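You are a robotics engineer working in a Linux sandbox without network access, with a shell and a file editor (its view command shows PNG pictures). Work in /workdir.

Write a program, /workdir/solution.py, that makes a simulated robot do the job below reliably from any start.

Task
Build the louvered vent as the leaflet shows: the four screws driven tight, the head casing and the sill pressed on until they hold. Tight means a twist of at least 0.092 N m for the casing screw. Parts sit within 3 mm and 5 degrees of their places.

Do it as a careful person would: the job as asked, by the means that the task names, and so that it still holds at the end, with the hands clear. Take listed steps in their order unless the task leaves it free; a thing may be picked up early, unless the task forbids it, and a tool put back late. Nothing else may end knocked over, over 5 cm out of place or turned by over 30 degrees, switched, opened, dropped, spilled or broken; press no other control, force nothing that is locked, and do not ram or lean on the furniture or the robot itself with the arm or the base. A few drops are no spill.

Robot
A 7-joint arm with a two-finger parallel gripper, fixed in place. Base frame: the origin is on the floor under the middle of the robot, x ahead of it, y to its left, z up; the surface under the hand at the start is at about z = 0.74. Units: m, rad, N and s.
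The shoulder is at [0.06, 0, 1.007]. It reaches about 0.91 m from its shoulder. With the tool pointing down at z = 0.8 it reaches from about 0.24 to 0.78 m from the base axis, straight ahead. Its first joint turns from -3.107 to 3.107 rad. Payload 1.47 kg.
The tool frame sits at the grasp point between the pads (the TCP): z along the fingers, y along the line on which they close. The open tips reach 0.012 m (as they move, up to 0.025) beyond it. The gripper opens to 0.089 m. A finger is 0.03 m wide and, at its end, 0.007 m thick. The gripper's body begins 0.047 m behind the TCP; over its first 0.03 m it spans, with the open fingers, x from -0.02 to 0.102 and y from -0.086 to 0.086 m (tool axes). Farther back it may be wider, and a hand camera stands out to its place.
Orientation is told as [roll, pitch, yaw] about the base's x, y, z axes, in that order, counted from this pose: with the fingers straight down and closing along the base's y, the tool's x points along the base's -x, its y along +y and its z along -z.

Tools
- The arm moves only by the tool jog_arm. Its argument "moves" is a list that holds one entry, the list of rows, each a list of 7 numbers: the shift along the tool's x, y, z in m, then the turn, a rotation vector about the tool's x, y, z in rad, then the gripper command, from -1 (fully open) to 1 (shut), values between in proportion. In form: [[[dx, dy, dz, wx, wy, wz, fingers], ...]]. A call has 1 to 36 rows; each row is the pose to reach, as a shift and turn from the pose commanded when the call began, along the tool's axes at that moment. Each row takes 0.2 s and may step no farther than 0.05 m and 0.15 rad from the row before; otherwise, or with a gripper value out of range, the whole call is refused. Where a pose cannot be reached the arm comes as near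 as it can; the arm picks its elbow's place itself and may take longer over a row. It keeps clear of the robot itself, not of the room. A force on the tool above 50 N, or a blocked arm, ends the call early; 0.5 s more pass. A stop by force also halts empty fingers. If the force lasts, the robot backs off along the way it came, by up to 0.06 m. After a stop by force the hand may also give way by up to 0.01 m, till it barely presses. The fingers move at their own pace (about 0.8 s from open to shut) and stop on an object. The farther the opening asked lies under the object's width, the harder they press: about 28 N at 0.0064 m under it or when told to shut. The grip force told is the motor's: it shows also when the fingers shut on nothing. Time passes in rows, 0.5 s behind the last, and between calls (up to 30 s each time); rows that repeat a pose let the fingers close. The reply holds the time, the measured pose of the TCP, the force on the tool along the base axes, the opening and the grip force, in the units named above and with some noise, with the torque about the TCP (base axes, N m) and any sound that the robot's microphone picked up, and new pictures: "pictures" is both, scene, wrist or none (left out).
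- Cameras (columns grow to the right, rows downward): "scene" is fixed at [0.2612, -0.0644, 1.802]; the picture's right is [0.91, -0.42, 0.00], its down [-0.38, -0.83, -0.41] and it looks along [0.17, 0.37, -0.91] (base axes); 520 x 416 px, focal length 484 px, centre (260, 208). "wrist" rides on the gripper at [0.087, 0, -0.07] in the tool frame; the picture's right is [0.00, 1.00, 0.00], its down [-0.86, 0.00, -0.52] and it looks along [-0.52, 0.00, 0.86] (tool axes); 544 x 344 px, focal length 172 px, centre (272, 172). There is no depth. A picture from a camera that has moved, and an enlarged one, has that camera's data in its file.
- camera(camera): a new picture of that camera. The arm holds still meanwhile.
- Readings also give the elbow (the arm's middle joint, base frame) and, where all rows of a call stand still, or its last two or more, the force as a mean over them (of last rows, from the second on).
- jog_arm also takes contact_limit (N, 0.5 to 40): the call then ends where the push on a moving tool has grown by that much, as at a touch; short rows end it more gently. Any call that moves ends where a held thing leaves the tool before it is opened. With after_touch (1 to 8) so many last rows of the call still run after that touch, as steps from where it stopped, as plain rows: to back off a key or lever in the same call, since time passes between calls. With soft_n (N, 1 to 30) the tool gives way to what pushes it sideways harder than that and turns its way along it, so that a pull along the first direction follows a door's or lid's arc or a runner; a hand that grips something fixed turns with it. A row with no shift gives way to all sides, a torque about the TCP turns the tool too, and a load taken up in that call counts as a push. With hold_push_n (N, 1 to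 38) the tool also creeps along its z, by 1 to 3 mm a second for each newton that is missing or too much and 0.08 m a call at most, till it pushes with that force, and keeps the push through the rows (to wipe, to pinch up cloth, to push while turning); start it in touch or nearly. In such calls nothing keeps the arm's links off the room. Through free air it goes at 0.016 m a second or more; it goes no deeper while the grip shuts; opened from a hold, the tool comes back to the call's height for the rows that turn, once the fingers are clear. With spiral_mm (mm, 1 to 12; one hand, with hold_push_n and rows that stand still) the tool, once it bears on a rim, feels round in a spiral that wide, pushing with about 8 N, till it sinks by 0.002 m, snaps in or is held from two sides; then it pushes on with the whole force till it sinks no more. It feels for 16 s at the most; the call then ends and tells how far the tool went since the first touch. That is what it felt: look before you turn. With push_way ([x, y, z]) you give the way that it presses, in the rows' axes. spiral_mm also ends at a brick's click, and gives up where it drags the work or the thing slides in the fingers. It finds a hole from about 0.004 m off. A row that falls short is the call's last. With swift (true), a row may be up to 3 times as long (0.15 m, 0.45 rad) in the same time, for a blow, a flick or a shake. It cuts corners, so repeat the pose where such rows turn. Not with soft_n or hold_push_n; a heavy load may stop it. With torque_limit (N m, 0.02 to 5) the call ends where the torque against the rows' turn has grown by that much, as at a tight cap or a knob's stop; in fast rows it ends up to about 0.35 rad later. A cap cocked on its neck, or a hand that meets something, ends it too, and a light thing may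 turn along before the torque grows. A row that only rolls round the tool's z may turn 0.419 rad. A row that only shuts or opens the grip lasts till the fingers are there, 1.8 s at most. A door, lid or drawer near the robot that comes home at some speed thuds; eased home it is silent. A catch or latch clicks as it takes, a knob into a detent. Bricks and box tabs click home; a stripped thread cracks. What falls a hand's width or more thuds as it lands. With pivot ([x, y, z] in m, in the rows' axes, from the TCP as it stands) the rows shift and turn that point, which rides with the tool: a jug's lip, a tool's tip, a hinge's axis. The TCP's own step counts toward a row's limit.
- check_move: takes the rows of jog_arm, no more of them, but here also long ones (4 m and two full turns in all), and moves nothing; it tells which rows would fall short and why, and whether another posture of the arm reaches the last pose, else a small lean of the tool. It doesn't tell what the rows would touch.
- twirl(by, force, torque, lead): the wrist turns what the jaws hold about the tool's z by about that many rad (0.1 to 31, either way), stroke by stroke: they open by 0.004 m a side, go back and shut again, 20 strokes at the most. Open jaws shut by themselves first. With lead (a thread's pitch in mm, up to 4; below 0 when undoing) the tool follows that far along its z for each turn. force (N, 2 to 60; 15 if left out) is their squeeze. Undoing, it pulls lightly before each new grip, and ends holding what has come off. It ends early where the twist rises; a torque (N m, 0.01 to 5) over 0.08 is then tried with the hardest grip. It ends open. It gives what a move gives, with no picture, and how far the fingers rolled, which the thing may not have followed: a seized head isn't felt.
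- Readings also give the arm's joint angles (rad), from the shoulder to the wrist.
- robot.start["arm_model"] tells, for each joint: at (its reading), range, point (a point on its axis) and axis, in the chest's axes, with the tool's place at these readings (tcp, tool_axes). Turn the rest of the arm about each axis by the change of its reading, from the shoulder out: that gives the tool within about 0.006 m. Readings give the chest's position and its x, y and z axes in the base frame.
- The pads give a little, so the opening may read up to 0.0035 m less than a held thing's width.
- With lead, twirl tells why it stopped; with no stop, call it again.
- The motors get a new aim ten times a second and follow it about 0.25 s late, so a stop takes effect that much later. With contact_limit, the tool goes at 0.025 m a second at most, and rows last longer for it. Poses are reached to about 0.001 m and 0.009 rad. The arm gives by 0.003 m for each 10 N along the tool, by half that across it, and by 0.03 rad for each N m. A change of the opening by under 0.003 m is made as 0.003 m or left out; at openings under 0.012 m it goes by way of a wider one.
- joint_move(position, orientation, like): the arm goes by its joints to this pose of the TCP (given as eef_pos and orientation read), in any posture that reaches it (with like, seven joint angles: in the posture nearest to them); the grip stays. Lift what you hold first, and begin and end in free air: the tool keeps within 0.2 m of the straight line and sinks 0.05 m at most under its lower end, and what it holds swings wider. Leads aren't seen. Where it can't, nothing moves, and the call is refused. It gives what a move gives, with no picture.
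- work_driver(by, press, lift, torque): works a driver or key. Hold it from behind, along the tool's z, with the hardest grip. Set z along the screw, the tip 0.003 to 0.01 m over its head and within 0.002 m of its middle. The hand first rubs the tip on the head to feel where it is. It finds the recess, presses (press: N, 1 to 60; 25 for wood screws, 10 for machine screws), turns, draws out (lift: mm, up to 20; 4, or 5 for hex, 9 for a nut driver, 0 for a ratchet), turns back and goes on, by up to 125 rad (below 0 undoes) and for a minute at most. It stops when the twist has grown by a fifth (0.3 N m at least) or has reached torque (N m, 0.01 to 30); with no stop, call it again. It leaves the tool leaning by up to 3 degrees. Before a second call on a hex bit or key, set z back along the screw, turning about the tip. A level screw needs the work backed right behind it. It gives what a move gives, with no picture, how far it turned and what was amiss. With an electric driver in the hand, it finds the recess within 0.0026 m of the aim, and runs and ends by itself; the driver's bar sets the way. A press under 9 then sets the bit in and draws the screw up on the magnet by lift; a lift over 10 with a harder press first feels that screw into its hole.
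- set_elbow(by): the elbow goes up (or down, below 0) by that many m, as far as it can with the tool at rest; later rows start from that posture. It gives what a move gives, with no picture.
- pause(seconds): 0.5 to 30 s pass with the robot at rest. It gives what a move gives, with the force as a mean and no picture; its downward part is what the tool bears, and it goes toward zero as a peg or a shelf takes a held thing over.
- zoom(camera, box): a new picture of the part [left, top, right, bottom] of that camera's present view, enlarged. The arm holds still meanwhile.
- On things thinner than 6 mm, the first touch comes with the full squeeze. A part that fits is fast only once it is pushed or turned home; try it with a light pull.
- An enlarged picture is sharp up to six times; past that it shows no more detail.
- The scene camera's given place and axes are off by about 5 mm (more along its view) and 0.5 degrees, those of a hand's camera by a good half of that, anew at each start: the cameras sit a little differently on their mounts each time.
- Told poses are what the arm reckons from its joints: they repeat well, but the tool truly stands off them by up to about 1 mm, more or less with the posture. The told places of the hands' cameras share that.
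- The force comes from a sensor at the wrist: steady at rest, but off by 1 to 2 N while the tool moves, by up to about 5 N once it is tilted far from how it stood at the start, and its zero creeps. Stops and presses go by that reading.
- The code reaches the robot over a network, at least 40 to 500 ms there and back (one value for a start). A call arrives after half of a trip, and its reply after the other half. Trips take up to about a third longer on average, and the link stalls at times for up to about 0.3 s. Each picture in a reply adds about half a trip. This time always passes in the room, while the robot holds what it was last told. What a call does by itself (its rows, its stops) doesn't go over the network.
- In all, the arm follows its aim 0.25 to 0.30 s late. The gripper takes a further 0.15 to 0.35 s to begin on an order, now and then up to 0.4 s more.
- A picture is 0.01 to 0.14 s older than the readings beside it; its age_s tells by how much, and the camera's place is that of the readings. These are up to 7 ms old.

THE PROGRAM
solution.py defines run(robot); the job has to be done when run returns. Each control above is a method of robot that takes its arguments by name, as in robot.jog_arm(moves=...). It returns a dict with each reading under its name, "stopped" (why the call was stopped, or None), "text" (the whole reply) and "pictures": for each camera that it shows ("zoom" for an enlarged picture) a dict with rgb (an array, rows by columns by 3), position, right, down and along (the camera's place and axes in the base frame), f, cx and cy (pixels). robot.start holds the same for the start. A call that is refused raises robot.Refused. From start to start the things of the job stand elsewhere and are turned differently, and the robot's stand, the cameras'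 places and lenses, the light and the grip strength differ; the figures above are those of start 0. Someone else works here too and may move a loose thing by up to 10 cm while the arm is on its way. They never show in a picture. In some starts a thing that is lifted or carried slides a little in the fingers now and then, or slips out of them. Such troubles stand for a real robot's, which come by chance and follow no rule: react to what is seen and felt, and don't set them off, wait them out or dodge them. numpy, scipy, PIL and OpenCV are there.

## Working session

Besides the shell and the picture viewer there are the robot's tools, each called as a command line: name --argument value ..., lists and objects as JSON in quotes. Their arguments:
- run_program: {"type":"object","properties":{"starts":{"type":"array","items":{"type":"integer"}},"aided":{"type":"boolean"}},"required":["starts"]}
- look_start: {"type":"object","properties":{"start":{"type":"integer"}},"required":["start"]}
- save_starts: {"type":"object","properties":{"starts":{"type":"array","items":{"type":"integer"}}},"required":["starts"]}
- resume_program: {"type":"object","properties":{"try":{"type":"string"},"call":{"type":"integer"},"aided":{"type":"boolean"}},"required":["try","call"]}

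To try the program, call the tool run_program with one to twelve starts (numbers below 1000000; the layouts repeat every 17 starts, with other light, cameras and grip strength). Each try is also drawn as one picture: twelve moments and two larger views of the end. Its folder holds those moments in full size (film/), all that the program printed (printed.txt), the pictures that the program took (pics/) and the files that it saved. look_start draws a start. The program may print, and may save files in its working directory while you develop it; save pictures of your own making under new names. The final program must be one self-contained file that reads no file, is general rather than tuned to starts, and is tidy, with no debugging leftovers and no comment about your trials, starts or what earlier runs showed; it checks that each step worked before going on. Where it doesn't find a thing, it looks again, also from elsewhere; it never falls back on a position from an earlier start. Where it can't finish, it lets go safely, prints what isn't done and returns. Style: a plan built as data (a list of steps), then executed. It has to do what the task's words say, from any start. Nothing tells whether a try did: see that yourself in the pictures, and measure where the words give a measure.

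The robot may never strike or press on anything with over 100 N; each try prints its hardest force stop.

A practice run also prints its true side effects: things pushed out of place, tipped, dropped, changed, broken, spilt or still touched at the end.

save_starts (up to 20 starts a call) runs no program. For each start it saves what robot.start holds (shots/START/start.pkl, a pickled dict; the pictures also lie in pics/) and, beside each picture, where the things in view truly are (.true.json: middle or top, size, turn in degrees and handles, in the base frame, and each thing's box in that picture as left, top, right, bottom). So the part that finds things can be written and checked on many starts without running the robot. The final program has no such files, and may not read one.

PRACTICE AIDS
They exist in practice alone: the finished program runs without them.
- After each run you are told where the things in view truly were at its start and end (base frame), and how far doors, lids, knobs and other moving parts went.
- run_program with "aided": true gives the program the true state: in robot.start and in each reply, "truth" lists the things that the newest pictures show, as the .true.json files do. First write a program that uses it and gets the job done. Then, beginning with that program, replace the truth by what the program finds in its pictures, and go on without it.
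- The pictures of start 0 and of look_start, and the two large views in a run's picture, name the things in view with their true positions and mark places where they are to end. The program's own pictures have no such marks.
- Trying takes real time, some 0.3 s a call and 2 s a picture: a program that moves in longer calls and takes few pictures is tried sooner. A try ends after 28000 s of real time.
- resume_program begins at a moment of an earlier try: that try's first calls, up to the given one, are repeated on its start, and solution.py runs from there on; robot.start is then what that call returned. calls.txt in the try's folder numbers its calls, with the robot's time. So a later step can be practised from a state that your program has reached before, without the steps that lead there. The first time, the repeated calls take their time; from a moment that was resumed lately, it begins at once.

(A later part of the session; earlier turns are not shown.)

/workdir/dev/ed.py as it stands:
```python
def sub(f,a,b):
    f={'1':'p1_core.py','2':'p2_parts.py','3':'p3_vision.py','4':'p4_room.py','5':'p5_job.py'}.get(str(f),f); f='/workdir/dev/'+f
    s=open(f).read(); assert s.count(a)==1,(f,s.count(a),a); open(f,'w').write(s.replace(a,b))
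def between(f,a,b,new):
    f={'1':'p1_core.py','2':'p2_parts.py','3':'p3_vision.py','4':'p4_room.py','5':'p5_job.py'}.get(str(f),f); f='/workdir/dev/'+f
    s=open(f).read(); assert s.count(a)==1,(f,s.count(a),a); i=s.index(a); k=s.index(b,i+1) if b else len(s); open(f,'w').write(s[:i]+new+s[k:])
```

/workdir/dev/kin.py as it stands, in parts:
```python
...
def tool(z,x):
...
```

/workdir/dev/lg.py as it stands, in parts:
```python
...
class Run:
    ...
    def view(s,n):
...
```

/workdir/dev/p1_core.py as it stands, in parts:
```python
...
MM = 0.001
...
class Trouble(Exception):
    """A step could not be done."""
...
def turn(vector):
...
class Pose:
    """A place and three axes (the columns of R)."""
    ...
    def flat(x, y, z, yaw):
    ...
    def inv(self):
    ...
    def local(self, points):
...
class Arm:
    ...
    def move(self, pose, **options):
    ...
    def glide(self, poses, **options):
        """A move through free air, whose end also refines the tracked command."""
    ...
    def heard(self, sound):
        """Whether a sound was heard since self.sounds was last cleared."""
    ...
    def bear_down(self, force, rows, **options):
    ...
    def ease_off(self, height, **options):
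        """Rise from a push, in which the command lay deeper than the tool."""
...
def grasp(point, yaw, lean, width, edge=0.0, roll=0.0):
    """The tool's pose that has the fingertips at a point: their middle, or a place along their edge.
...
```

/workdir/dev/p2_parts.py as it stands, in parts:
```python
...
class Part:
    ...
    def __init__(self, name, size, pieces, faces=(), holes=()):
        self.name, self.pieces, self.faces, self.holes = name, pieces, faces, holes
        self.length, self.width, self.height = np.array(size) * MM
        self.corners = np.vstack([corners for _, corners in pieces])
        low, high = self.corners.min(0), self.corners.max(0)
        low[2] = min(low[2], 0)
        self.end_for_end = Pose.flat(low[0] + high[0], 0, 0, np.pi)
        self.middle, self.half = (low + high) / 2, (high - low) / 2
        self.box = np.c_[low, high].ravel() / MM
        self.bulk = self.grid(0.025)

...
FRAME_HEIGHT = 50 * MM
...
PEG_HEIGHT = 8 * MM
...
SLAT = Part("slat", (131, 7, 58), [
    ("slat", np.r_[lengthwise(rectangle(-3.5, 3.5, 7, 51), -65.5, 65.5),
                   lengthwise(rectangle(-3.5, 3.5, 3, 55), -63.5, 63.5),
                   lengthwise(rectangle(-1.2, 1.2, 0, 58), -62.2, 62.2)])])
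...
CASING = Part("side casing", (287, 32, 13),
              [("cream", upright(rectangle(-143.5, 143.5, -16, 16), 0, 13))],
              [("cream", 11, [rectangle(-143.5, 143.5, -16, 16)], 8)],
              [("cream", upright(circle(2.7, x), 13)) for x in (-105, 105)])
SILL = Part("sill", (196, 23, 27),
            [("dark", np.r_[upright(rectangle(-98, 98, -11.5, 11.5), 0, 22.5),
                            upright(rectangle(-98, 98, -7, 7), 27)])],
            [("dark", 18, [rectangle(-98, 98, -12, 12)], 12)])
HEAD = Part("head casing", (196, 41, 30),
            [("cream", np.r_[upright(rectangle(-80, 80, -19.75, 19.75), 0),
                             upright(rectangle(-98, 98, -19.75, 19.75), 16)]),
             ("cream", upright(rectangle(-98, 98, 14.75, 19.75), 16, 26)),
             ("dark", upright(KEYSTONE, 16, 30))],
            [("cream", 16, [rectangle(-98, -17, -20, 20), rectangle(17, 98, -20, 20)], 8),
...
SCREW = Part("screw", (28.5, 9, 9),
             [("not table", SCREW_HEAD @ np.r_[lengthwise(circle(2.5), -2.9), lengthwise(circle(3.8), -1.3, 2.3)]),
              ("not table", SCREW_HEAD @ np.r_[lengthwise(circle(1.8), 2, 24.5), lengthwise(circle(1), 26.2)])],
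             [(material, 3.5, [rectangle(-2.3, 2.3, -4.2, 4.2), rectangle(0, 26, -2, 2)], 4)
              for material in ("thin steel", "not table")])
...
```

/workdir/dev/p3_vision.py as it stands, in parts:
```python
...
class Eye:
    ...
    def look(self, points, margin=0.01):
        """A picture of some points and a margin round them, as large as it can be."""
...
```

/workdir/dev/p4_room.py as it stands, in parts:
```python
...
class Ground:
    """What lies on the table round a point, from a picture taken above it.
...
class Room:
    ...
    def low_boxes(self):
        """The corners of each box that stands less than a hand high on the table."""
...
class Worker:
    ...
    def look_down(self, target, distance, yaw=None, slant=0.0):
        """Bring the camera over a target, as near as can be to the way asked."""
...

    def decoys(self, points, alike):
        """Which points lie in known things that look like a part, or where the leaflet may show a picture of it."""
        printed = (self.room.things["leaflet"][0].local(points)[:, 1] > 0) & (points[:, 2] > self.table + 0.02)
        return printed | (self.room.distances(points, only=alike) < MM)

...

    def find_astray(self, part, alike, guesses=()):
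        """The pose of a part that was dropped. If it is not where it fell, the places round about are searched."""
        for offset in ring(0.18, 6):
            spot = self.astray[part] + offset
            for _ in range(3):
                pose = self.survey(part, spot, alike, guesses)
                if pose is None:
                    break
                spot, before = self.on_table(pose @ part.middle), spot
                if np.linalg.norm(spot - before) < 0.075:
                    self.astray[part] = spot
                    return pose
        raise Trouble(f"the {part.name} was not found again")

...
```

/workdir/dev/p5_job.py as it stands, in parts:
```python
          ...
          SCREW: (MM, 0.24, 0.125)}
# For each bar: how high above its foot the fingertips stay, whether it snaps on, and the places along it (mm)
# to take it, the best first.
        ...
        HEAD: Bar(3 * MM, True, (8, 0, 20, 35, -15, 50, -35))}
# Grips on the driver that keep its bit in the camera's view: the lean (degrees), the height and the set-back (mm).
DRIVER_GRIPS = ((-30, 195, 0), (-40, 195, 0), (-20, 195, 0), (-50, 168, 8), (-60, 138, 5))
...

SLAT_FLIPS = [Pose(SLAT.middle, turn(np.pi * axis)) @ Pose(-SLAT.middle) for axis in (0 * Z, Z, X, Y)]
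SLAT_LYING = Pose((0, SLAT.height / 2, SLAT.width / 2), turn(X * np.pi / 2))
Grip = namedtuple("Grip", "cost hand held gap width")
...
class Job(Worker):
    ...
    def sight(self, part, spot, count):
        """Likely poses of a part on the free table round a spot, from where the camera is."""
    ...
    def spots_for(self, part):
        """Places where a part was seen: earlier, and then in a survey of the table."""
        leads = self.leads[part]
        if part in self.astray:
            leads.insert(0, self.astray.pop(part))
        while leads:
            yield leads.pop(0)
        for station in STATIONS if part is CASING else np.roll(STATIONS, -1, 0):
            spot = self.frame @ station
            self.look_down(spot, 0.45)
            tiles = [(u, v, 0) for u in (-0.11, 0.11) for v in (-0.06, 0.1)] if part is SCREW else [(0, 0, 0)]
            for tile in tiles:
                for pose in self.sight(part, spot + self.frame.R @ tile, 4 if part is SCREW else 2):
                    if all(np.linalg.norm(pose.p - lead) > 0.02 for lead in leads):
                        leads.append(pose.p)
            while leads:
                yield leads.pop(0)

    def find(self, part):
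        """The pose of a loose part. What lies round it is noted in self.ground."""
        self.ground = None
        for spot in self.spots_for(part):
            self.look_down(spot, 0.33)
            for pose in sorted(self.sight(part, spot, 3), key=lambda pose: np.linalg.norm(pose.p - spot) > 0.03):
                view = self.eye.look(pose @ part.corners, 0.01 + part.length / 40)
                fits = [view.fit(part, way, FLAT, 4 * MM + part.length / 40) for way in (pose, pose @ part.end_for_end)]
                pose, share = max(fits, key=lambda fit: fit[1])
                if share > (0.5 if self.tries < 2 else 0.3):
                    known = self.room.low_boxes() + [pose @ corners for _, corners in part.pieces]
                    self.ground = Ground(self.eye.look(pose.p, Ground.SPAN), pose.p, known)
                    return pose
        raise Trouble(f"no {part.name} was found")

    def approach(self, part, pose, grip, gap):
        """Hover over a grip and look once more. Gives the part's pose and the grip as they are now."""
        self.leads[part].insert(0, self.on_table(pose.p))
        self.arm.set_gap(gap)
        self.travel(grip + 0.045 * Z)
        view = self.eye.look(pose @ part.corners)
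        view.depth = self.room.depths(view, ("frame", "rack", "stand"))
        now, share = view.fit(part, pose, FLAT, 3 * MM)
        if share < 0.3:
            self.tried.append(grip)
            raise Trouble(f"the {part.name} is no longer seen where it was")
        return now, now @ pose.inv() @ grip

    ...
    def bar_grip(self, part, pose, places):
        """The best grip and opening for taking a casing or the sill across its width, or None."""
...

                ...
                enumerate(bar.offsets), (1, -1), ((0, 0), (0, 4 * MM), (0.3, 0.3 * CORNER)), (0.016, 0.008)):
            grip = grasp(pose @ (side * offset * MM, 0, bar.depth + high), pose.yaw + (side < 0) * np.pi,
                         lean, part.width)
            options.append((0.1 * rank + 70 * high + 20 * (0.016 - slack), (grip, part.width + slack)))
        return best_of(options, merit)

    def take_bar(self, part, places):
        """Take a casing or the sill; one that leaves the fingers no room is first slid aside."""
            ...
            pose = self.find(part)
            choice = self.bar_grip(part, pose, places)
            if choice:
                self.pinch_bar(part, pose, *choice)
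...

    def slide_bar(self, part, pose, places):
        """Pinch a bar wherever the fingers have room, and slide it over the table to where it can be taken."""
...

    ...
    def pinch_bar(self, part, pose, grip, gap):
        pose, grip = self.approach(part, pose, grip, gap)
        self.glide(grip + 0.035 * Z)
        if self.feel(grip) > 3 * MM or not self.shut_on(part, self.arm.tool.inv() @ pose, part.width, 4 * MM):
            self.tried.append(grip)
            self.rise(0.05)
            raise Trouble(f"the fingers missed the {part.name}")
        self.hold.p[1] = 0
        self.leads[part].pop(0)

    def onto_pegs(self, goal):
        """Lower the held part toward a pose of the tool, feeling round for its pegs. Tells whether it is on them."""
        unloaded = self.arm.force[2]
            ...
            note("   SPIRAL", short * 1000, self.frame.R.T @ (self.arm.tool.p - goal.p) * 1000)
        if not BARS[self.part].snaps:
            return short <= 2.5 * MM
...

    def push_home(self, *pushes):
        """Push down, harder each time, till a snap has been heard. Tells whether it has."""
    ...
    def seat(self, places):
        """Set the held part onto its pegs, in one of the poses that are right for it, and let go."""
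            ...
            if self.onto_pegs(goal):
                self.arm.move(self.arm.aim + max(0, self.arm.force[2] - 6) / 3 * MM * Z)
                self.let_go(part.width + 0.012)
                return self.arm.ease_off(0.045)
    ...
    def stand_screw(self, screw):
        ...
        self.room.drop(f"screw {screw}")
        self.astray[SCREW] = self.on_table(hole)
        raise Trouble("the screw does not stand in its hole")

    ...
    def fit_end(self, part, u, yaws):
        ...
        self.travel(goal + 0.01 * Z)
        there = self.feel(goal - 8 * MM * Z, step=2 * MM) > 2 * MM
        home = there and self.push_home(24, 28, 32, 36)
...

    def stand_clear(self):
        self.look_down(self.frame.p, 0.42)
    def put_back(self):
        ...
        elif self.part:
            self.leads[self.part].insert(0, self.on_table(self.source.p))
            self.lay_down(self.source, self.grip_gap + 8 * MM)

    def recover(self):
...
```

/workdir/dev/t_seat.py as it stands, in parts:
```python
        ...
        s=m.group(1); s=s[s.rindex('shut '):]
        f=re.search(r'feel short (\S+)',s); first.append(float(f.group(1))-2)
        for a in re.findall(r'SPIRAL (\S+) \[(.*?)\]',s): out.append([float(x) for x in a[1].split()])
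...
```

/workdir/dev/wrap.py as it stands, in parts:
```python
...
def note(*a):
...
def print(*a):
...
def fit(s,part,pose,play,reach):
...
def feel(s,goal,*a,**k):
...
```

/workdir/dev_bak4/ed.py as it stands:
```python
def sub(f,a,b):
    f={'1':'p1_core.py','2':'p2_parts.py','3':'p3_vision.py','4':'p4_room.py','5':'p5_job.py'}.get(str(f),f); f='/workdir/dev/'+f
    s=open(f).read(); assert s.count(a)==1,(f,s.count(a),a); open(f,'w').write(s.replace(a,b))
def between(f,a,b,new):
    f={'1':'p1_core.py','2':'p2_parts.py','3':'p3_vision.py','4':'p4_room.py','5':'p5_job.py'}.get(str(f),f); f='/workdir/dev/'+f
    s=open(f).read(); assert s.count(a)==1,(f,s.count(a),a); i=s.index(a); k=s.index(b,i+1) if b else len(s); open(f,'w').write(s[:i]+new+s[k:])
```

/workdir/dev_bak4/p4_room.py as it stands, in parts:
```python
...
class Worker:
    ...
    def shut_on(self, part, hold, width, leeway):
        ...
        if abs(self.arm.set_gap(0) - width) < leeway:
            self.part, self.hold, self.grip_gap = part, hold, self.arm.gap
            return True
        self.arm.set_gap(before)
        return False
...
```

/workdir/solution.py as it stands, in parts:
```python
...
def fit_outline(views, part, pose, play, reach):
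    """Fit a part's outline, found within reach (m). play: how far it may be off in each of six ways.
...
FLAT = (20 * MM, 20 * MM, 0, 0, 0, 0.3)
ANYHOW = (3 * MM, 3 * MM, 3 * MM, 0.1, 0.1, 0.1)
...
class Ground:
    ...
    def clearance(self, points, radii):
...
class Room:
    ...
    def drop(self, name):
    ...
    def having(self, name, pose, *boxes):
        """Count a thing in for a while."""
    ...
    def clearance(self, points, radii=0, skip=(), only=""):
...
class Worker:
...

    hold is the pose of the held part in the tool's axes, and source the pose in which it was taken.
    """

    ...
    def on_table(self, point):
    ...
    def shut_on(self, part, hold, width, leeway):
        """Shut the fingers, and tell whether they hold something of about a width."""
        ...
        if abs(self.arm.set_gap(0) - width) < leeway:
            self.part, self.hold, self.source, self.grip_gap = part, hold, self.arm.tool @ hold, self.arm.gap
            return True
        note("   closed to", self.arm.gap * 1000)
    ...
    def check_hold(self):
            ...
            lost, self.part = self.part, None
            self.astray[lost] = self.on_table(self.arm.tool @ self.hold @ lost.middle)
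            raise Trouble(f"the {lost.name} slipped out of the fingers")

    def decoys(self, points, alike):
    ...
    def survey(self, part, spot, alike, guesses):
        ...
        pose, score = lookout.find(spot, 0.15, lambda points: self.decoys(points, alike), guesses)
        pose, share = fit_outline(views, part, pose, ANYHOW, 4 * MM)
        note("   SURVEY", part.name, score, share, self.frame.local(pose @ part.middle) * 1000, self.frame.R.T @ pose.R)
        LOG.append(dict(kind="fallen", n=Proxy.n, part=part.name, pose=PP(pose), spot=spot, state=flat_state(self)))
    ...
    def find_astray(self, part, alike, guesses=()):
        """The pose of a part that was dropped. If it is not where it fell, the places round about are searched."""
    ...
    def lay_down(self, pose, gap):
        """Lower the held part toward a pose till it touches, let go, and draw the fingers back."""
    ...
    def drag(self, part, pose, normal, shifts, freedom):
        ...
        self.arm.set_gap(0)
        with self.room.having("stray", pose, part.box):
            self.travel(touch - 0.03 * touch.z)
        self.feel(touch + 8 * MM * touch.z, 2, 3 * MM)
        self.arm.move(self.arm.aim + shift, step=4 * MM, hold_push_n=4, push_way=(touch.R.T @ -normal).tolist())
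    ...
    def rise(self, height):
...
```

```bash
cd /workdir/dev; for r in /workdir/runs/058_* /workdir/runs/061_* /workdir/runs/066_*; do echo "-- $(basename $r)"; sed -n '/== set the sill on/,$p' $r/log.txt | grep -E "feel short|SPIRAL|PRINT|shut|\] press|==" | sed -E 's/ q \[.*//; s/ +/ /g; s/^\[[0-9]+\] //; s/tool z.*//; s/ t [0-9.]+$//; s/feel short/f/; s/(\.[0-9]{4})[0-9]+/\1/g; s/== set the //; s/== press the /P /; s/== stand clear//; s/tcp //' | head -16 | tr '\n' '|' | cut -c1-520; echo; done
```

```text
-- 058_start18
sill on|PRINT set the sill on: no sill was found|f 0.9 [482.8 51.4 38.4]|shut sill True 22.9 |f 2.7 [-156.2 3.7 89.1]|P sill|f 5.3 [-155.7 0.7 103.3]|press 0.0013 24|head casing on|f -0.1 [ 255.8 -127.4 26. ]|shut head casing True 41.2 |f 9.4 [164.8 9.2 83.4]|SPIRAL 1.3003 [0. 0.4 1.3]|P head casing|f 5.2 [156.4 0.5 106.2]|press 0.0012 24|

-- 058_start24
sill on|f -0.4 [319.4 -39.7 34.1]|shut sill True 22.8 |f 8.4 [-156. 10.2 90.5]|SPIRAL 1.0035 [ 0.1 -1.3 1. ]|P sill|f 4.4 [-155.8 0.5 102.4]|press 0.0004 24|head casing on|f -0.3 [ 253.9 -116.7 25.8]|shut head casing True 41.6 |f 14.9 [163.8 7.7 88.7]|SPIRAL 1.6994 [0.4 0. 1.7]|P head casing|f 4.5 [156.1 0.4 105.5]|press 0.0005 24|

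-- 058_start27
sill on|f -0.6 [ 355.2 -175.6 34. ]|shut sill True 23.1 |f 17.2 [-155.6 51.9 99.2]|f 9.1 [-156.7 44.4 97.1]|f 10.9 [-156.8 50.7 98. ]|SPIRAL -2.3041 [ 0.6 -4.4 -2.3]|P sill|f 4.0 [-156.1 0.5 102. ]|press 1.4198e-05 24|head casing on|f -0.8 [ 249.8 -116.5 25.3]|shut head casing True 41.1 |f 14.7 [164.6 7.5 88. ]|SPIRAL 1.6002 [ 0.8 -1.2 1.6]|P head casing|

-- 058_start29

-- 058_start30
sill on|f 0.0 [355.8 -98.4 34.6]|shut sill True 23.2 |f 10.1 [-156. 35.8 92.7]|SPIRAL 0.3999 [ 1.5 -3.1 0.4]|P sill|f 4.5 [-156.7 0.6 102.5]|press 0.0005 24|head casing on|f 0.1 [ 222.3 -112.3 26.2]|shut head casing True 41.2 |f 15.0 [164.4 -14.9 89.2]|f 9.0 [165. -20.7 89.2]|f 10.1 [164.6 -14. 89.3]|SPIRAL -3.0022 [-0.3 1.2 -3. ]|P head casing|

-- 058_start31
sill on|f -0.8 [359.3 -29. 36.7]|shut sill True 23.1 |f 10.3 [-155.7 58.2 95. ]|SPIRAL 1.9004 [ 1.9 -4.1 1.9]|P sill|f 4.6 [-155.9 0.5 102.6]|press 0.0005 24|head casing on|f 0.1 [ 242.5 -117.9 26.3]|shut head casing True 41.2 |f 15.2 [164.5 7.9 89.5]|f 9.0 [164.8 0.6 89.3]|f 10.0 [164.6 7.3 89.3]|SPIRAL -3.4991 [ 1.3 -0.8 -3.5]|P head casing|

-- 058_start32

-- 061_start34
sill on|f -0.2 [ 351.2 -138.4 34.4]|shut sill True 22.7 |f 8.7 [-155.8 9.8 91.1]|SPIRAL 1.2999 [ 1.4 -0. 1.3]|P sill|f 4.8 [-156.5 0.4 102.8]|press 0.0007 24|head casing on|f 0.4 [ 252.9 -104.6 26.6]|shut head casing True 41.2 |PRINT set the head casing on: the head casing slipped out of the fingers|f 0.2 [ 253.5 -105. 26.4]|shut head casing True 41.2 |f 14.8 [164.7 8.3 89.2]|SPIRAL 0.7024 [1.1 0.2 0.7]|

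-- 061_start36

-- 061_start37
sill on|f -0.5 [338.3 -94.5 34. ]|shut sill True 22.8 |f 8.9 [-155.7 9.8 90.9]|SPIRAL 1.5990 [ 0.9 -0.4 1.6]|P sill|f 5.1 [-156.2 -0.4 103.1]|press 0.0011 24|head casing on|f 0.1 [ 225.9 -144.2 26.2]|shut head casing True 41.2 |f 9.2 [165.1 -9.5 83.4]|P head casing|f 5.2 [156.2 0.3 106.2]|press 0.0012 24||

-- 061_start38
sill on|f 0.3 [ 350.6 -100.9 34.8]|shut sill True 22.8 |PRINT set the sill on: the sill slipped out of the fingers|f -0.1 [ 352.5 -102.1 34.4]|shut sill True 22.8 |f -0.5 [-156.4 9.6 81.9]|P sill|f 0.3 [-155.9 -0.2 98.3]|press -0.0036 36|PRINT press the sill: the sill did not snap home|f 0.2 [-156.3 -0.4 98.2]|press -0.0037 36|PRINT press the sill: the sill did not snap home|f 0.6 [-156.1 -0.2 98.5]|press -0.0034 36|

-- 061_start39
sill on|f -0.0 [353.7 -65.3 34.5]|shut sill True 22.8 |f 8.4 [-155.2 10.4 90.9]|P sill|f 4.5 [-156. 0.8 102.5]|press 0.0005 24|head casing on|f 0.0 [ 242.9 -105.6 26.1]|shut head casing True 41.6 |f 15.5 [163.9 7.6 89.6]|f 5.9 [164.5 0.9 86. ]|f 11.4 [164.8 8.3 87.4]|SPIRAL -0.8005 [ 1.5 -0.3 -0.8]|P head casing|f 4.7 [156. 0.7 105.7]|

-- 061_start40
sill on|f -0.4 [ 332.3 -134.5 34.2]|shut sill True 22.7 |f 9.7 [-156. 10.5 91.9]|SPIRAL 1.0984 [ 1.1 -0.3 1.1]|P sill|f 4.3 [-156.2 0.3 102.3]|press 0.0002 24|head casing on|f 0.0 [ 274.8 -107.7 26.2]|shut head casing True 41.3 |PRINT set the head casing on: the head casing slipped out of the fingers|f 0.2 [ 217.6 -112.6 26.4]|shut head casing True 41.6 |f 11.7 [165.3 -20.8 86.1]|SPIRAL 1.4000 [ 1. -0.5 1.4]|

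-- 061_start42
sill on|f -0.3 [ 396.7 -227.9 34.3]|shut sill True 22.8 |f 8.8 [-155.7 -9.7 91.1]|SPIRAL 1.5011 [ 0.9 -0.7 1.5]|P sill|f 5.3 [-156.1 0.9 103.3]|press 0.0013 24|head casing on|f 0.5 [239.9 -83.1 26.6]|shut head casing True 41.2 |f 15.0 [164.5 8.8 89.6]|f 8.0 [164.9 1.2 88.6]|f 4.9 [165. 7.5 83.5]|SPIRAL -2.8994 [ 2. -0.8 -2.9]|P head casing|

-- 061_start43
sill on|f -0.0 [ 352.1 -143. 34.5]|shut sill True 22.8 |f 3.3 [-155.3 9.8 85.8]|P sill|f 4.6 [-155.6 1.5 102.5]|press 0.0005 24|head casing on|f -0.7 [ 254.1 -133.4 25.4]|shut head casing True 41.3 |f 8.2 [165.5 -8.7 81.6]|P head casing|f 4.6 [155.7 0.3 105.6]|press 0.0006 24||PRINT The vent is built.|

-- 061_start45
sill on|f 0.3 [336.5 -88.4 34.8]|shut sill True 22.8 |f 8.7 [-155.9 11.2 91.5]|P sill|f 4.4 [-155.8 0.7 102.3]|press 0.0003 24|head casing on|f -0.6 [ 255.3 -124.5 25.5]|shut head casing True 41.3 |f 8.8 [165. -8.2 82.3]|P head casing|f 4.4 [156.1 0.5 105.3]|press 0.0003 24||PRINT The vent is built.|

-- 061_start46
sill on|f -0.4 [ 331.1 -115.5 34.2]|shut sill True 22.8 |PRINT set the sill on: the sill slipped out of the fingers|f -0.1 [ 329.7 -134.4 34.5]|shut sill True 22.8 |f 9.4 [-155.2 9.6 91.9]|SPIRAL 1.8990 [ 0.8 -0.9 1.9]|P sill|f 4.7 [-156.3 0.1 102.7]|press 0.0006 24|head casing on|f 0.5 [ 269.3 -184.8 26.7]|shut head casing True 39.4 |f 9.8 [165. -35.7 84.5]|SPIRAL 0.4998 [ 0.7 -2.9 0.5]|

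-- 061_start49
sill on|f 0.0 [ 329.5 -116.6 34.6]|shut sill True 22.7 |f 3.5 [-156. 10.3 86.1]|P sill|f 4.9 [-155.8 0. 102.9]|press 0.0008 24|head casing on|f -0.5 [ 256.8 -152.4 25.7]|shut head casing True 41.3 |f 8.7 [164.3 -8.7 82.4]|SPIRAL 1.3030 [-0.1 -0.8 1.3]|P head casing|f 4.9 [156.2 0.3 105.9]|press 0.0008 24||

-- 061_start50

-- 066_start51
sill on|f 0.5 [ 352.1 -138.3 35. ]|shut sill True 22.8 |f 7.8 [-155.2 9.2 90.8]|P sill|f 5.6 [-155.8 0.4 103.5]|press 0.0015 24|head casing on|f -0.1 [ 252.8 -105.2 26. ]|shut head casing True 41.2 |f 14.9 [164.6 7.7 88.9]|f 7.1 [164.7 1.4 87.1]|f 8.9 [164.8 7.4 86. ]|SPIRAL -1.8057 [ 1.2 -1.7 -1.8]|P head casing|f 5.5 [155.9 0.7 106.5]|

-- 066_start52
sill on|f -0.2 [482.6 52.8 37.3]|shut sill True 22.9 |f 8.6 [-155.3 3.5 93.9]|P sill|f 5.0 [-155.9 0.2 103. ]|press 0.0009 24|head casing on|f 0.5 [ 257.5 -128.1 26.6]|shut head casing True 41.2 |f 14.6 [164.6 8. 89.2]|SPIRAL 1.1019 [ 1. -0.8 1.1]|P head casing|f 5.1 [155.7 0.3 106.1]|press 0.0011 24||

-- 066_start53
sill on|f 1.7 [377.9 -15.8 39.2]|shut sill True 22.9 |f 9.3 [-155.9 59.7 96.5]|SPIRAL 0.5019 [ 0.2 -1.5 0.5]|P sill|f 4.8 [-156.3 0.8 102.8]|press 0.0007 24|head casing on|f -0.1 [274.9 -27.7 26.1]|shut head casing True 41.2 |f 15.3 [164.1 8.3 89.4]|SPIRAL 2.1000 [-0.2 -0.5 2.1]|P head casing|f 4.8 [156. 0.3 105.8]|press 0.0007 24|

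-- 066_start54
sill on|f -0.4 [337.3 -92.9 34.2]|shut sill True 22.9 |f 3.6 [-155.7 9.9 85.8]|P sill|f 4.7 [-156.6 -0.1 102.7]|press 0.0006 24|head casing on|f -0.8 [ 225.8 -141.3 25.4]|shut head casing True 41.1 |f 14.9 [164.3 -8.6 88.3]|P head casing|f 4.8 [156.5 0.5 105.8]|press 0.0007 24||PRINT The vent is built.|

-- 066_start55
sill on|f -0.1 [ 350.2 -101.7 34.5]|shut sill True 22.8 |f 9.1 [-155.7 10.2 91.6]|SPIRAL 1.9003 [0.8 0. 1.9]|P sill|f 4.7 [-155.6 -0.6 102.7]|press 0.0006 24|head casing on|f 0.4 [ 256.3 -120.8 26.6]|shut head casing True 41.2 |f 14.2 [164.7 -19.7 88.8]|SPIRAL 1.6028 [ 1.4 -0.5 1.6]|P head casing|f 4.5 [156.1 0.4 105.5]|press 0.0004 24|

-- 066_start56
sill on|f 0.8 [353.4 -65.6 35.4]|shut sill True 23.2 |f 9.1 [-156.2 10.4 92.5]|SPIRAL 1.5996 [ 0.4 -1.5 1.6]|P sill|f 5.1 [-156.2 -0.2 103.1]|press 0.0010 24|head casing on|f -0.1 [ 242.2 -105. 26.1]|shut head casing True 41.5 |f 7.4 [165. 7.6 81.5]|P head casing|f 5.1 [156. 0.5 106.1]|press 0.0010 24||

-- 066_start57
sill on|f 0.3 [ 333.1 -135.8 34.8]|shut sill True 22.9 |f 10.2 [-156.4 9.5 93. ]|SPIRAL 1.2999 [1.5 0.6 1.3]|P sill|f 4.5 [-155.8 0. 102.5]|press 0.0005 24|head casing on|f -0.7 [ 274.4 -107.6 25.4]|shut head casing True 41.6 |f 14.4 [164.6 8.7 87.8]|SPIRAL 1.5997 [1.5 0.9 1.6]|P head casing|f 4.3 [155.8 0.9 105.3]|press 0.0003 28|

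-- 066_start58
sill on|f 0.4 [320.9 -40.4 35. ]|shut sill True 22.8 |f 8.9 [-155.8 9.9 91.9]|SPIRAL 1.2007 [-0.5 0.1 1.2]|P sill|f 5.1 [-155.7 0.6 103.1]|press 0.0010 24|head casing on|f 0.0 [ 254.2 -117.8 26.2]|shut head casing True 41.1 |f 14.9 [164.3 7.1 89.1]|P head casing|f 5.0 [156.1 0.3 106. ]|press 0.0009 24||

-- 066_start59
sill on|f 0.3 [ 395.8 -227. 34.8]|shut sill True 23.1 |f 10.1 [-156.7 -10.2 92.9]|P sill|f 4.9 [-156.1 0.8 102.9]|press 0.0009 24|head casing on|f 0.0 [239.9 -82.1 26.1]|shut head casing True 41.1 |f 3.6 [164.9 8.3 77.7]|P head casing|f 5.1 [156.1 0.6 106.1]|press 0.0011 24||PRINT The vent is built.|

-- 066_start60
sill on|f -0.7 [ 351.1 -144.4 33.9]|shut sill True 22.7 |f 9.1 [-155.7 8.9 91. ]|P sill|f 4.9 [-155.6 0. 102.9]|press 0.0008 24|head casing on|f 0.2 [ 254. -133.1 26.3]|shut head casing True 41.3 |f 3.1 [164.9 -7.4 77.4]|P head casing|f 4.7 [156.6 0.1 105.7]|press 0.0006 24||PRINT The vent is built.|

-- 066_start61
sill on|f 0.0 [ 357.4 -175.7 34.6]|shut sill True 22.8 |f 5.6 [-155.4 50.7 88.2]|SPIRAL 3.9060 [2.2 0.6 3.9]|P sill|f 4.6 [-156.2 0.8 102.6]|press 0.0005 24|head casing on|f 0.2 [ 251.1 -114.9 26.4]|shut head casing True 41.6 |f 15.3 [165. 8.7 89.7]|f 9.3 [165.2 2.2 89.7]|f 10.0 [164.4 8.5 89.7]|SPIRAL 2.4043 [ 3.2 -2.3 2.4]|P head casing|

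-- 066_start62
sill on|f 0.3 [337.1 -87.2 34.8]|shut sill True 22.8 |f 3.6 [-156.2 10.1 86.4]|P sill|f 3.9 [-155.9 0.2 101.9]|press -9.1271e-05 24|head casing on|f -0.0 [ 254.8 -123.4 26.1]|shut head casing True 41.1 |f 9.0 [165.3 -7.7 83.1]|P head casing|f 3.5 [155.9 -0.1 104.5]|press -0.0004 24||PRINT The vent is built.|
```

```bash
cd /workdir/dev; sed -n '/def onto_pegs/,/# ---- slats/p' /workdir/runs/066_start51/solution.py; grep -n "def lay_down" -A8 p4_room.py; grep -n "self.ground" p4_room.py p5_job.py
```

```text
    def onto_pegs(self, goal):
        """Lower the held part toward a pose of the tool, feeling round for its pegs. Tells whether it is on them."""
        unloaded, rides = self.arm.force[2], BARS[self.part].rides
        short = self.feel(goal - 2 * MM * Z, step=2.5 * MM) - 2 * MM
        while short > 2.5 * MM and self.arm.force[2] < unloaded + 7:
            self.arm.move(self.arm.aim - 1.5 * MM * Z)
            self.check_hold()
            short = self.arm.tool.p[2] - goal.p[2]
        if 2.5 * MM < short < PEG_HEIGHT + 2.5 * MM:
            self.arm.bear_down(10, 3, spiral_mm=4)
            self.check_hold()
            short = self.arm.tool.p[2] - goal.p[2]
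            note("   SPIRAL", short * 1000, self.frame.R.T @ (self.arm.tool.p - goal.p) * 1000)
        return short <= rides or self.arm.heard("snap")

    def seat(self, places):
        """Set the held part onto its pegs, in one of the poses that are right for it, and let go."""
        part = self.part
        place = self.best_seat(part, self.hold, places)
        if place is None:
            raise Trouble(f"no way to set down the {part.name}")
        self.travel(place @ self.hold.inv() + 0.04 * Z)
        self.arm.sounds.clear()
        for attempt, along in enumerate((0, 0, 4, -4)):
            if attempt == 1:
                self.gauge(place + PEG_HEIGHT * Z + 7 * MM * place.x)
            goal = place @ self.hold.inv() + along * MM * place.x
            self.glide(goal + (12 * MM if attempt else PEG_HEIGHT + SLIDE) * Z)
            if self.onto_pegs(goal):
                self.let_go(part.width + 0.012)
                return self.arm.ease_off(0.045)
            self.arm.ease_off(0.015)
        self.rise(0.03)
        raise Trouble(f"the {part.name} does not go onto its pegs")

    # ---- slats
372:    def lay_down(self, pose, gap):
373-        """Lower the held part toward a pose till it touches, let go, and draw the fingers back."""
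374-        goal = pose @ self.hold.inv()
375-        self.travel(goal + min(SLIDE, self.part.height) * Z)
376-        self.feel(goal - 3 * MM * Z, 2.5, 2 * MM)
377-        self.let_go(gap)
378-        self.glide(self.arm.aim + 0.01 * Z - 0.035 * self.arm.aim.z)
379-
380-    def drag(self, part, pose, normal, shifts, freedom):
p4_room.py:152:        self.part = self.hold = self.source = self.grip_gap = self.ground = None
p4_room.py:170:        if self.ground is None or "litter" in skip:
p4_room.py:172:        unseen = ~self.ground.shows_empty(points, radii)
p4_room.py:175:        return things, self.ground.clearance(points, radii)
p4_room.py:299:        self.ground = None
p4_room.py:312:        self.ground = Ground(views[-1], spot, known)
p5_job.py:207:        """The pose of a loose part. What lies round it is noted in self.ground."""
p5_job.py:208:        self.ground = None
p5_job.py:217:                    self.ground = Ground(self.eye.look(pose.p, Ground.SPAN), pose.p, known)
p5_job.py:607:        if not self.ground.bears(pose @ (2 * SCREW.bulk)):
p5_job.py:609:        return min(self.ground.clearance(pose @ SCREW.bulk, 0.008),
p5_job.py:620:        middle, options = self.on_table(self.ground.middle), []
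p5_job.py:628:        held, here = Pose(pose.p, turn(Z * skew) @ pose.R), self.ground
p5_job.py:633:            self.ground = Ground(self.eye.look(front, Ground.SPAN), front, self.room.low_boxes())
p5_job.py:636:            self.ground = here
p5_job.py:638:        there, self.ground = self.ground, here
p5_job.py:640:        self.ground = there
```

```bash
cd /workdir/dev; rm -rf ../dev_bak5; mkdir ../dev_bak5; cp p*.py wrap.py mk.py ../dev_bak5; cat > e_.py <<'EOF'
from ed import *
between(5,'''        if not BARS[self.part].snaps:''','''    def push_home''','''        return short <= BARS[self.part].rides or self.arm.heard("snap")

''')
between(5,'''    def push_home''','''    def seat(''','')
sub(5,'''                self.arm.move(self.arm.aim + max(0, self.arm.force[2] - 6) / 3 * MM * Z)
''','')
between(5,'# For each bar: how high','# Grips on the driver','''# For each bar: how high above its foot the fingertips stay, how high it may ride on its pegs before it is pressed,
# the places along it (mm) to take it, the best first, and the known things of its colour.
Bar = namedtuple("Bar", "depth rides offsets alike")
BARS = {CASING: Bar(MM, 2.5 * MM, (15, 25, 5, 40, 60), ("frame's casing",)),
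        SILL: Bar(10 * MM, 4 * MM, (10, 20, 0, 35, -15, 50, -35, 65, -50, -65), ("frame's louver",)),
        HEAD: Bar(3 * MM, 4 * MM, (8, 0, 20, 35, -15, 50, -35), ("frame's casing",))}
''')
sub(5,'''        if part in self.astray:
            leads.insert(0, self.astray.pop(part))
''','')
sub(5,'''            grip = grasp(pose @ (side * offset * MM, 0, bar.depth + high), pose.yaw + (side < 0) * np.pi,
                         lean, part.width)
''','''            grip = pose @ grasp((side * offset * MM, 0, bar.depth + high), (side < 0) * np.pi, lean, part.width)
''')
between(5,'''    def take_bar(''','''    def slide_bar''','''    def find_bar(self, part, places):
        """The pose of a bar. One that was lost over the frame, or is not seen on the table, may lie anyhow."""
        spot = self.astray.get(part)
        if spot is None or self.tries % 3 != 2 and self.room.clearance(spot + FRAME_HEIGHT * Z, only="frame") > 0.07:
            return self.find(part)
        pose = self.find_astray(part, BARS[part].alike, [place + PEG_HEIGHT * Z for place in places])
        if pose.z[2] < 0.75:
            raise Trouble(f"the {part.name} has toppled")
        return pose

    def take_bar(self, part, places):
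        """Take a casing or the sill; one that leaves the fingers no room is first slid aside."""
        for _ in range(3):
            pose = self.find_bar(part, places)
            with self.room.having("stray", pose, part.box):
                choice = self.bar_grip(part, pose, places)
            if choice:
                self.pinch_bar(part, pose, *choice)
                return self.rise(0.06)
            self.slide_bar(part, pose, places)
        raise Trouble(f"the {part.name} does not come to lie where it can be taken")

''')
sub(5,'''            with self.room.having("stray", pose, part.box):
                choice = self.bar_grip(part, pose, places)
''','''            choice = self.bar_grip(part, pose, places)
''')
sub(5,'''        self.glide(grip + 0.035 * Z)
        if self.feel(grip) > 3 * MM or not self.shut_on(part, self.arm.tool.inv() @ pose, part.width, 4 * MM):
''','''        self.glide(grip + 0.035 * pose.z)
        if self.feel(grip) > 3 * MM or not self.shut_on(part, self.arm.tool.inv() @ pose, part.width, 3 * MM):
''')
sub(5,'''        self.hold.p[1] = 0
        self.leads[part].pop(0)
''','''        self.hold.p[1] = 0
        self.leads[part].pop(0)
        if part in self.astray and abs(pose.local(self.astray[part])[1]) < 0.08:
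            del self.astray[part]
''')
sub(5,'''        self.astray[SCREW] = self.on_table(hole)
''','''        self.lose(SCREW, hole)
''')
between(5,'''        there = self.feel(goal - 8''','''    def stand_clear''','''        height = self.feel(goal - 8 * MM * Z, step=2 * MM) - 8 * MM
        seated = -3 * MM < height < 4 * MM
        for push in (24, 28, 32, 36) if seated else ():
            self.arm.bear_down(push, 4)
            if self.arm.heard("snap"):
                break
        note("press", height * 1000, self.arm.heard("snap"), self.arm.tool.p[2] - goal.p[2])
        self.arm.ease_off(0.04)
        if not seated or not self.arm.heard("snap") and self.tries % 2:
            self.room.drop(part.name)
            self.lose(part, top)
            raise Trouble(f"the {part.name} is not on its pegs")
        if not self.arm.heard("snap"):
            raise Trouble(f"the {part.name} did not snap home")

''')
sub(5,'''            self.leads[self.part].insert(0, self.on_table(self.source.p))
            self.lay_down(self.source, self.grip_gap + 8 * MM)
''','''            pose, self.ground = self.source
            self.lose(self.part, pose.p)
            self.lay_down(pose, self.grip_gap + 8 * MM)
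''')
sub(4,'''    hold is the pose of the held part in the tool's axes, and source the pose in which it was taken.
''','''    hold is the pose of the held part in the tool's axes; source is its pose and its ground when it was taken.
    leads are the places at which parts were seen, and astray the place at which each was last lost.
''')
sub(4,'''            self.part, self.hold, self.source, self.grip_gap = part, hold, self.arm.tool @ hold, self.arm.gap
''','''            self.part, self.hold, self.grip_gap = part, hold, self.arm.gap
            self.source = self.arm.tool @ hold, self.ground
''')
sub(4,'''            self.astray[lost] = self.on_table(self.arm.tool @ self.hold @ lost.middle)
            raise Trouble(f"the {lost.name} slipped out of the fingers")
''','''            self.lose(lost, self.arm.tool @ self.hold @ lost.middle)
            raise Trouble(f"the {lost.name} slipped out of the fingers")

    def lose(self, part, point):
        self.astray[part] = self.on_table(point)
        self.leads[part].insert(0, self.astray[part])
''')
sub(4,'''        pose, share = fit_outline(views, part, pose, ANYHOW, 4 * MM)
''','''        fits = [fit_outline(views, part, pose @ flip, ANYHOW, 4 * MM) for flip in part.flips]
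        pose, share = max(fits, key=lambda fit: fit[1] + 0.2 * fit[0].z[2])
        note("   FITS", [f"{fit[1]:.2f} {fit[0].z[2]:.1f}" for fit in fits])
''')
sub(2,'''        self.end_for_end = Pose.flat(low[0] + high[0], 0, 0, np.pi)
        self.middle, self.half = (low + high) / 2, (high - low) / 2
''','''        self.middle, self.half = (low + high) / 2, (high - low) / 2
        self.flips = [Pose(self.middle, turn(np.pi * axis)) @ Pose(-self.middle) for axis in (0 * Z, Z, X, Y)]
''')
sub(5,'''SLAT_FLIPS = [Pose(SLAT.middle, turn(np.pi * axis)) @ Pose(-SLAT.middle) for axis in (0 * Z, Z, X, Y)]
''','')
sub(5,'''[view.fit(part, way, FLAT, 4 * MM + part.length / 40) for way in (pose, pose @ part.end_for_end)]''','''[view.fit(part, pose @ flip, FLAT, 4 * MM + part.length / 40) for flip in part.flips[:2]]''')
s=open('p5_job.py').read().replace('SLAT_FLIPS','SLAT.flips'); open('p5_job.py','w').write(s)
EOF
python3 e_.py; grep -n "astray" p5_job.py; python3 - <<'EOF'
exec(open('/workdir/dev/p1_core.py').read()+open('/workdir/dev/p2_parts.py').read())
for p in (SCREW,HEAD,SILL,CASING): print(p.name,p.middle*1000,p.flips[1].p*1000)
EOF
sed -n '/^BARS/,/^# Grips/p' /workdir/runs/066_start51/solution.py
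```

```text
253:        spot = self.astray.get(part)
256:        pose = self.find_astray(part, BARS[part].alike, [place + PEG_HEIGHT * Z for place in places])
308:        if part in self.astray and abs(pose.local(self.astray[part])[1]) < 0.08:
309:            del self.astray[part]
399:            self.astray[SLAT] = self.on_table(pose.p)
403:        """Find a slat that went astray and take it up, unless it sits in a pair of grooves."""
407:            found = self.find_astray(SLAT, ("slat", "frame's louver"), [*slots.values(), *grooves])
475:        self.astray[SLAT] = self.on_table(pose @ SLAT.middle)
484:                if SLAT not in self.astray:
511:            if SLAT in self.astray:
528:            self.astray[SLAT] = self.on_table(home @ SLAT.middle)
530:        self.astray.pop(SLAT, None)
screw [11.5244814   0.          4.20355252] [ 2.30489628e+01 -1.41134193e-15  0.00000000e+00]
head casing [ 0.  0. 15.] [0. 0. 0.]
sill [ 0.   0.  13.5] [0. 0. 0.]
side casing [0.  0.  6.5] [0. 0. 0.]
BARS = {CASING: Bar(MM, 2.5 * MM, (15, 25, 5, 40, 60)),
        SILL: Bar(10 * MM, 5 * MM, (10, 20, 0, 35, -15, 50, -35, 65, -50, -65)),
        HEAD: Bar(3 * MM, 5 * MM, (8, 0, 20, 35, -15, 50, -35))}
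# Grips on the driver that keep its bit in the camera's view: the lean (degrees), the height and the set-back (mm).
```

```bash
cd /workdir/dev; cat > e_.py <<'EOF'
from ed import *
between(5,'''    def find(self, part):''','''    def approach(''','''    def find_at(self, part, spot):
        """The pose of a part on the table round a spot, or None. What lies round it is noted in self.ground."""
        self.look_down(spot, 0.33)
        for pose in sorted(self.sight(part, spot, 3), key=lambda pose: np.linalg.norm(pose.p - spot) > 0.03):
            view = self.eye.look(pose @ part.corners, 0.01 + part.length / 40)
            fits = [view.fit(part, pose @ flip, FLAT, 4 * MM + part.length / 40) for flip in part.flips[:2]]
            pose, share = max(fits, key=lambda fit: fit[1])
            if share > (0.5 if self.tries < 2 else 0.3):
                self.note_ground(self.eye.look(pose.p, Ground.SPAN), pose.p, part, pose)
                return pose
        return None

    def find(self, part):
        self.ground = None
        for spot in self.spots_for(part):
            pose = self.find_at(part, spot)
            if pose:
                return pose
        raise Trouble(f"no {part.name} was found")

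''')
between(5,'''    def find_bar(''','''    def take_bar''','''    def find_bar(self, part, places):
        """The pose of a bar. One that was lost, and is not seen on the table there, may lie on other things."""
        spot = self.astray.pop(part, None)
        pose = self.find(part) if spot is None else self.find_at(part, spot)
        if pose is None or spot is not None and np.linalg.norm(pose.p - spot) > 0.08:
            pose = self.find_astray(part, spot, BARS[part].alike, [place + PEG_HEIGHT * Z for place in places])
        if pose.z[2] < 0.75:
            raise Trouble(f"the {part.name} has toppled")
        return pose

''')
sub(5,'''        if part in self.astray and abs(pose.local(self.astray[part])[1]) < 0.08:
            del self.astray[part]
''','''        self.astray.pop(part, None)
''')
sub(5,'self.find_astray(SLAT, ("slat"','self.find_astray(SLAT, self.astray[SLAT], ("slat"')
sub(4,'''    def find_astray(self, part, alike, guesses=()):''','''    def find_astray(self, part, where, alike, guesses):''')
sub(4,'''            spot = self.astray[part] + offset
''','''            spot = where + offset
''')
sub(4,'''        known = self.room.low_boxes() + [pose @ corners for _, corners in part.pieces]
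        self.ground = Ground(views[-1], spot, known)
        return pose
''','''        self.note_ground(views[-1], spot, part, pose)
        return pose
''')
sub(4,'''    def decoys(self''','''    def note_ground(self, view, spot, part, pose):
        """Note what lies on the table round a spot, beside a part and the known things."""
        self.ground = Ground(view, spot, self.room.low_boxes() + [pose @ corners for _, corners in part.pieces])

    def decoys(self''')
EOF
python3 e_.py; cat x_d.py > x_p.py; echo 'DROPS={"sill":0.8}' >> x_p.py; python3 mk.py "from=066_start61:set the sill on:sill" extra=x_p.py
```

```text
resume /workdir/runs/066_start61 call 534
```

resume_program --try "066_start61" --call 534

```text
start 61: the program ran to its end; ended at 1163 s after 141 calls; force stops 0; side effects: none; picture: runs/068_start61/film.png
truly, at the start (base frame, m): louver slat middle [0.126, 0.479, 0.774], turned 45.0 degrees; louver slat middle [0.146, 0.499, 0.774], turned 45.0 degrees; louver slat middle [0.166, 0.519, 0.774], turned 45.0 degrees; louver slat middle [0.185, 0.539, 0.774], turned 45.0 degrees; louver slat middle [0.205, 0.559, 0.774], turned 45.0 degrees; louver slat middle [0.225, 0.578, 0.774], turned 45.0 degrees; louver slat middle [0.245, 0.598, 0.774], turned 45.0 degrees; louver slat middle [0.265, 0.618, 0.774], turned 45.0 degrees; louver slat middle [0.284, 0.638, 0.774], turned 45.0 degrees; side casing middle [0.333, 0.217, 0.746], turned -48.0 degrees; side casing middle [0.36, 0.293, 0.746], turned -39.0 degrees; head casing middle [0.551, 0.13, 0.755], turned -66.0 degrees; dark sill middle [0.629, 0.05, 0.753], turned -49.0 degrees; casing screw middle [0.609, 0.256, 0.743], turned 42.0 degrees; casing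 screw middle [0.541, -0.053, 0.743], turned -178.0 degrees; electric cross screwdriver middle [0.758, 0.249, 0.899], turned -65.0 degrees
truly, at the end (base frame, m): louver slat middle [0.384, 0.473, 0.767], turned -45.0 degrees; louver slat middle [0.542, 0.314, 0.767], turned -45.0 degrees; louver slat middle [0.522, 0.334, 0.767], turned -45.0 degrees; louver slat middle [0.503, 0.354, 0.767], turned -45.0 degrees; louver slat middle [0.483, 0.373, 0.767], turned -45.0 degrees; louver slat middle [0.464, 0.394, 0.767], turned -45.0 degrees; louver slat middle [0.443, 0.413, 0.767], turned -45.0 degrees; louver slat middle [0.423, 0.432, 0.767], turned -45.0 degrees; louver slat middle [0.404, 0.453, 0.767], turned -45.0 degrees; side casing middle [0.411, 0.341, 0.796], turned -45.0 degrees; side casing middle [0.515, 0.446, 0.796], turned -45.0 degrees; head casing middle [0.551, 0.13, 0.755], turned -66.0 degrees; dark sill middle [0.37, 0.458, 0.802], turned 100.0 degrees; casing screw middle [0.337, 0.415, 0.793], turned 29.0 degrees; casing screw middle [0.485, 0.266, 0.793], turned 14.0 degrees
truly, parts that move: way bar (green end pushed in: it drives in; red: o slides from -5 (shut) to 5 (open) mm: 5 at the start, 5 to 5 on the way, 5 at the end
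[553] sill: the sill slipped out of the fingers
[577] sill: the sill slipped out of the fingers
[597] sill: the sill is no longer seen where it was
[622] sill: the fingers missed the sill
[627] sill: no way to take or shift the sill
[653] sill: no sill was found
[664] sill: no sill was found
[673] sill: no sill was found
[675] Not done: sill, head casing, stand clear
```

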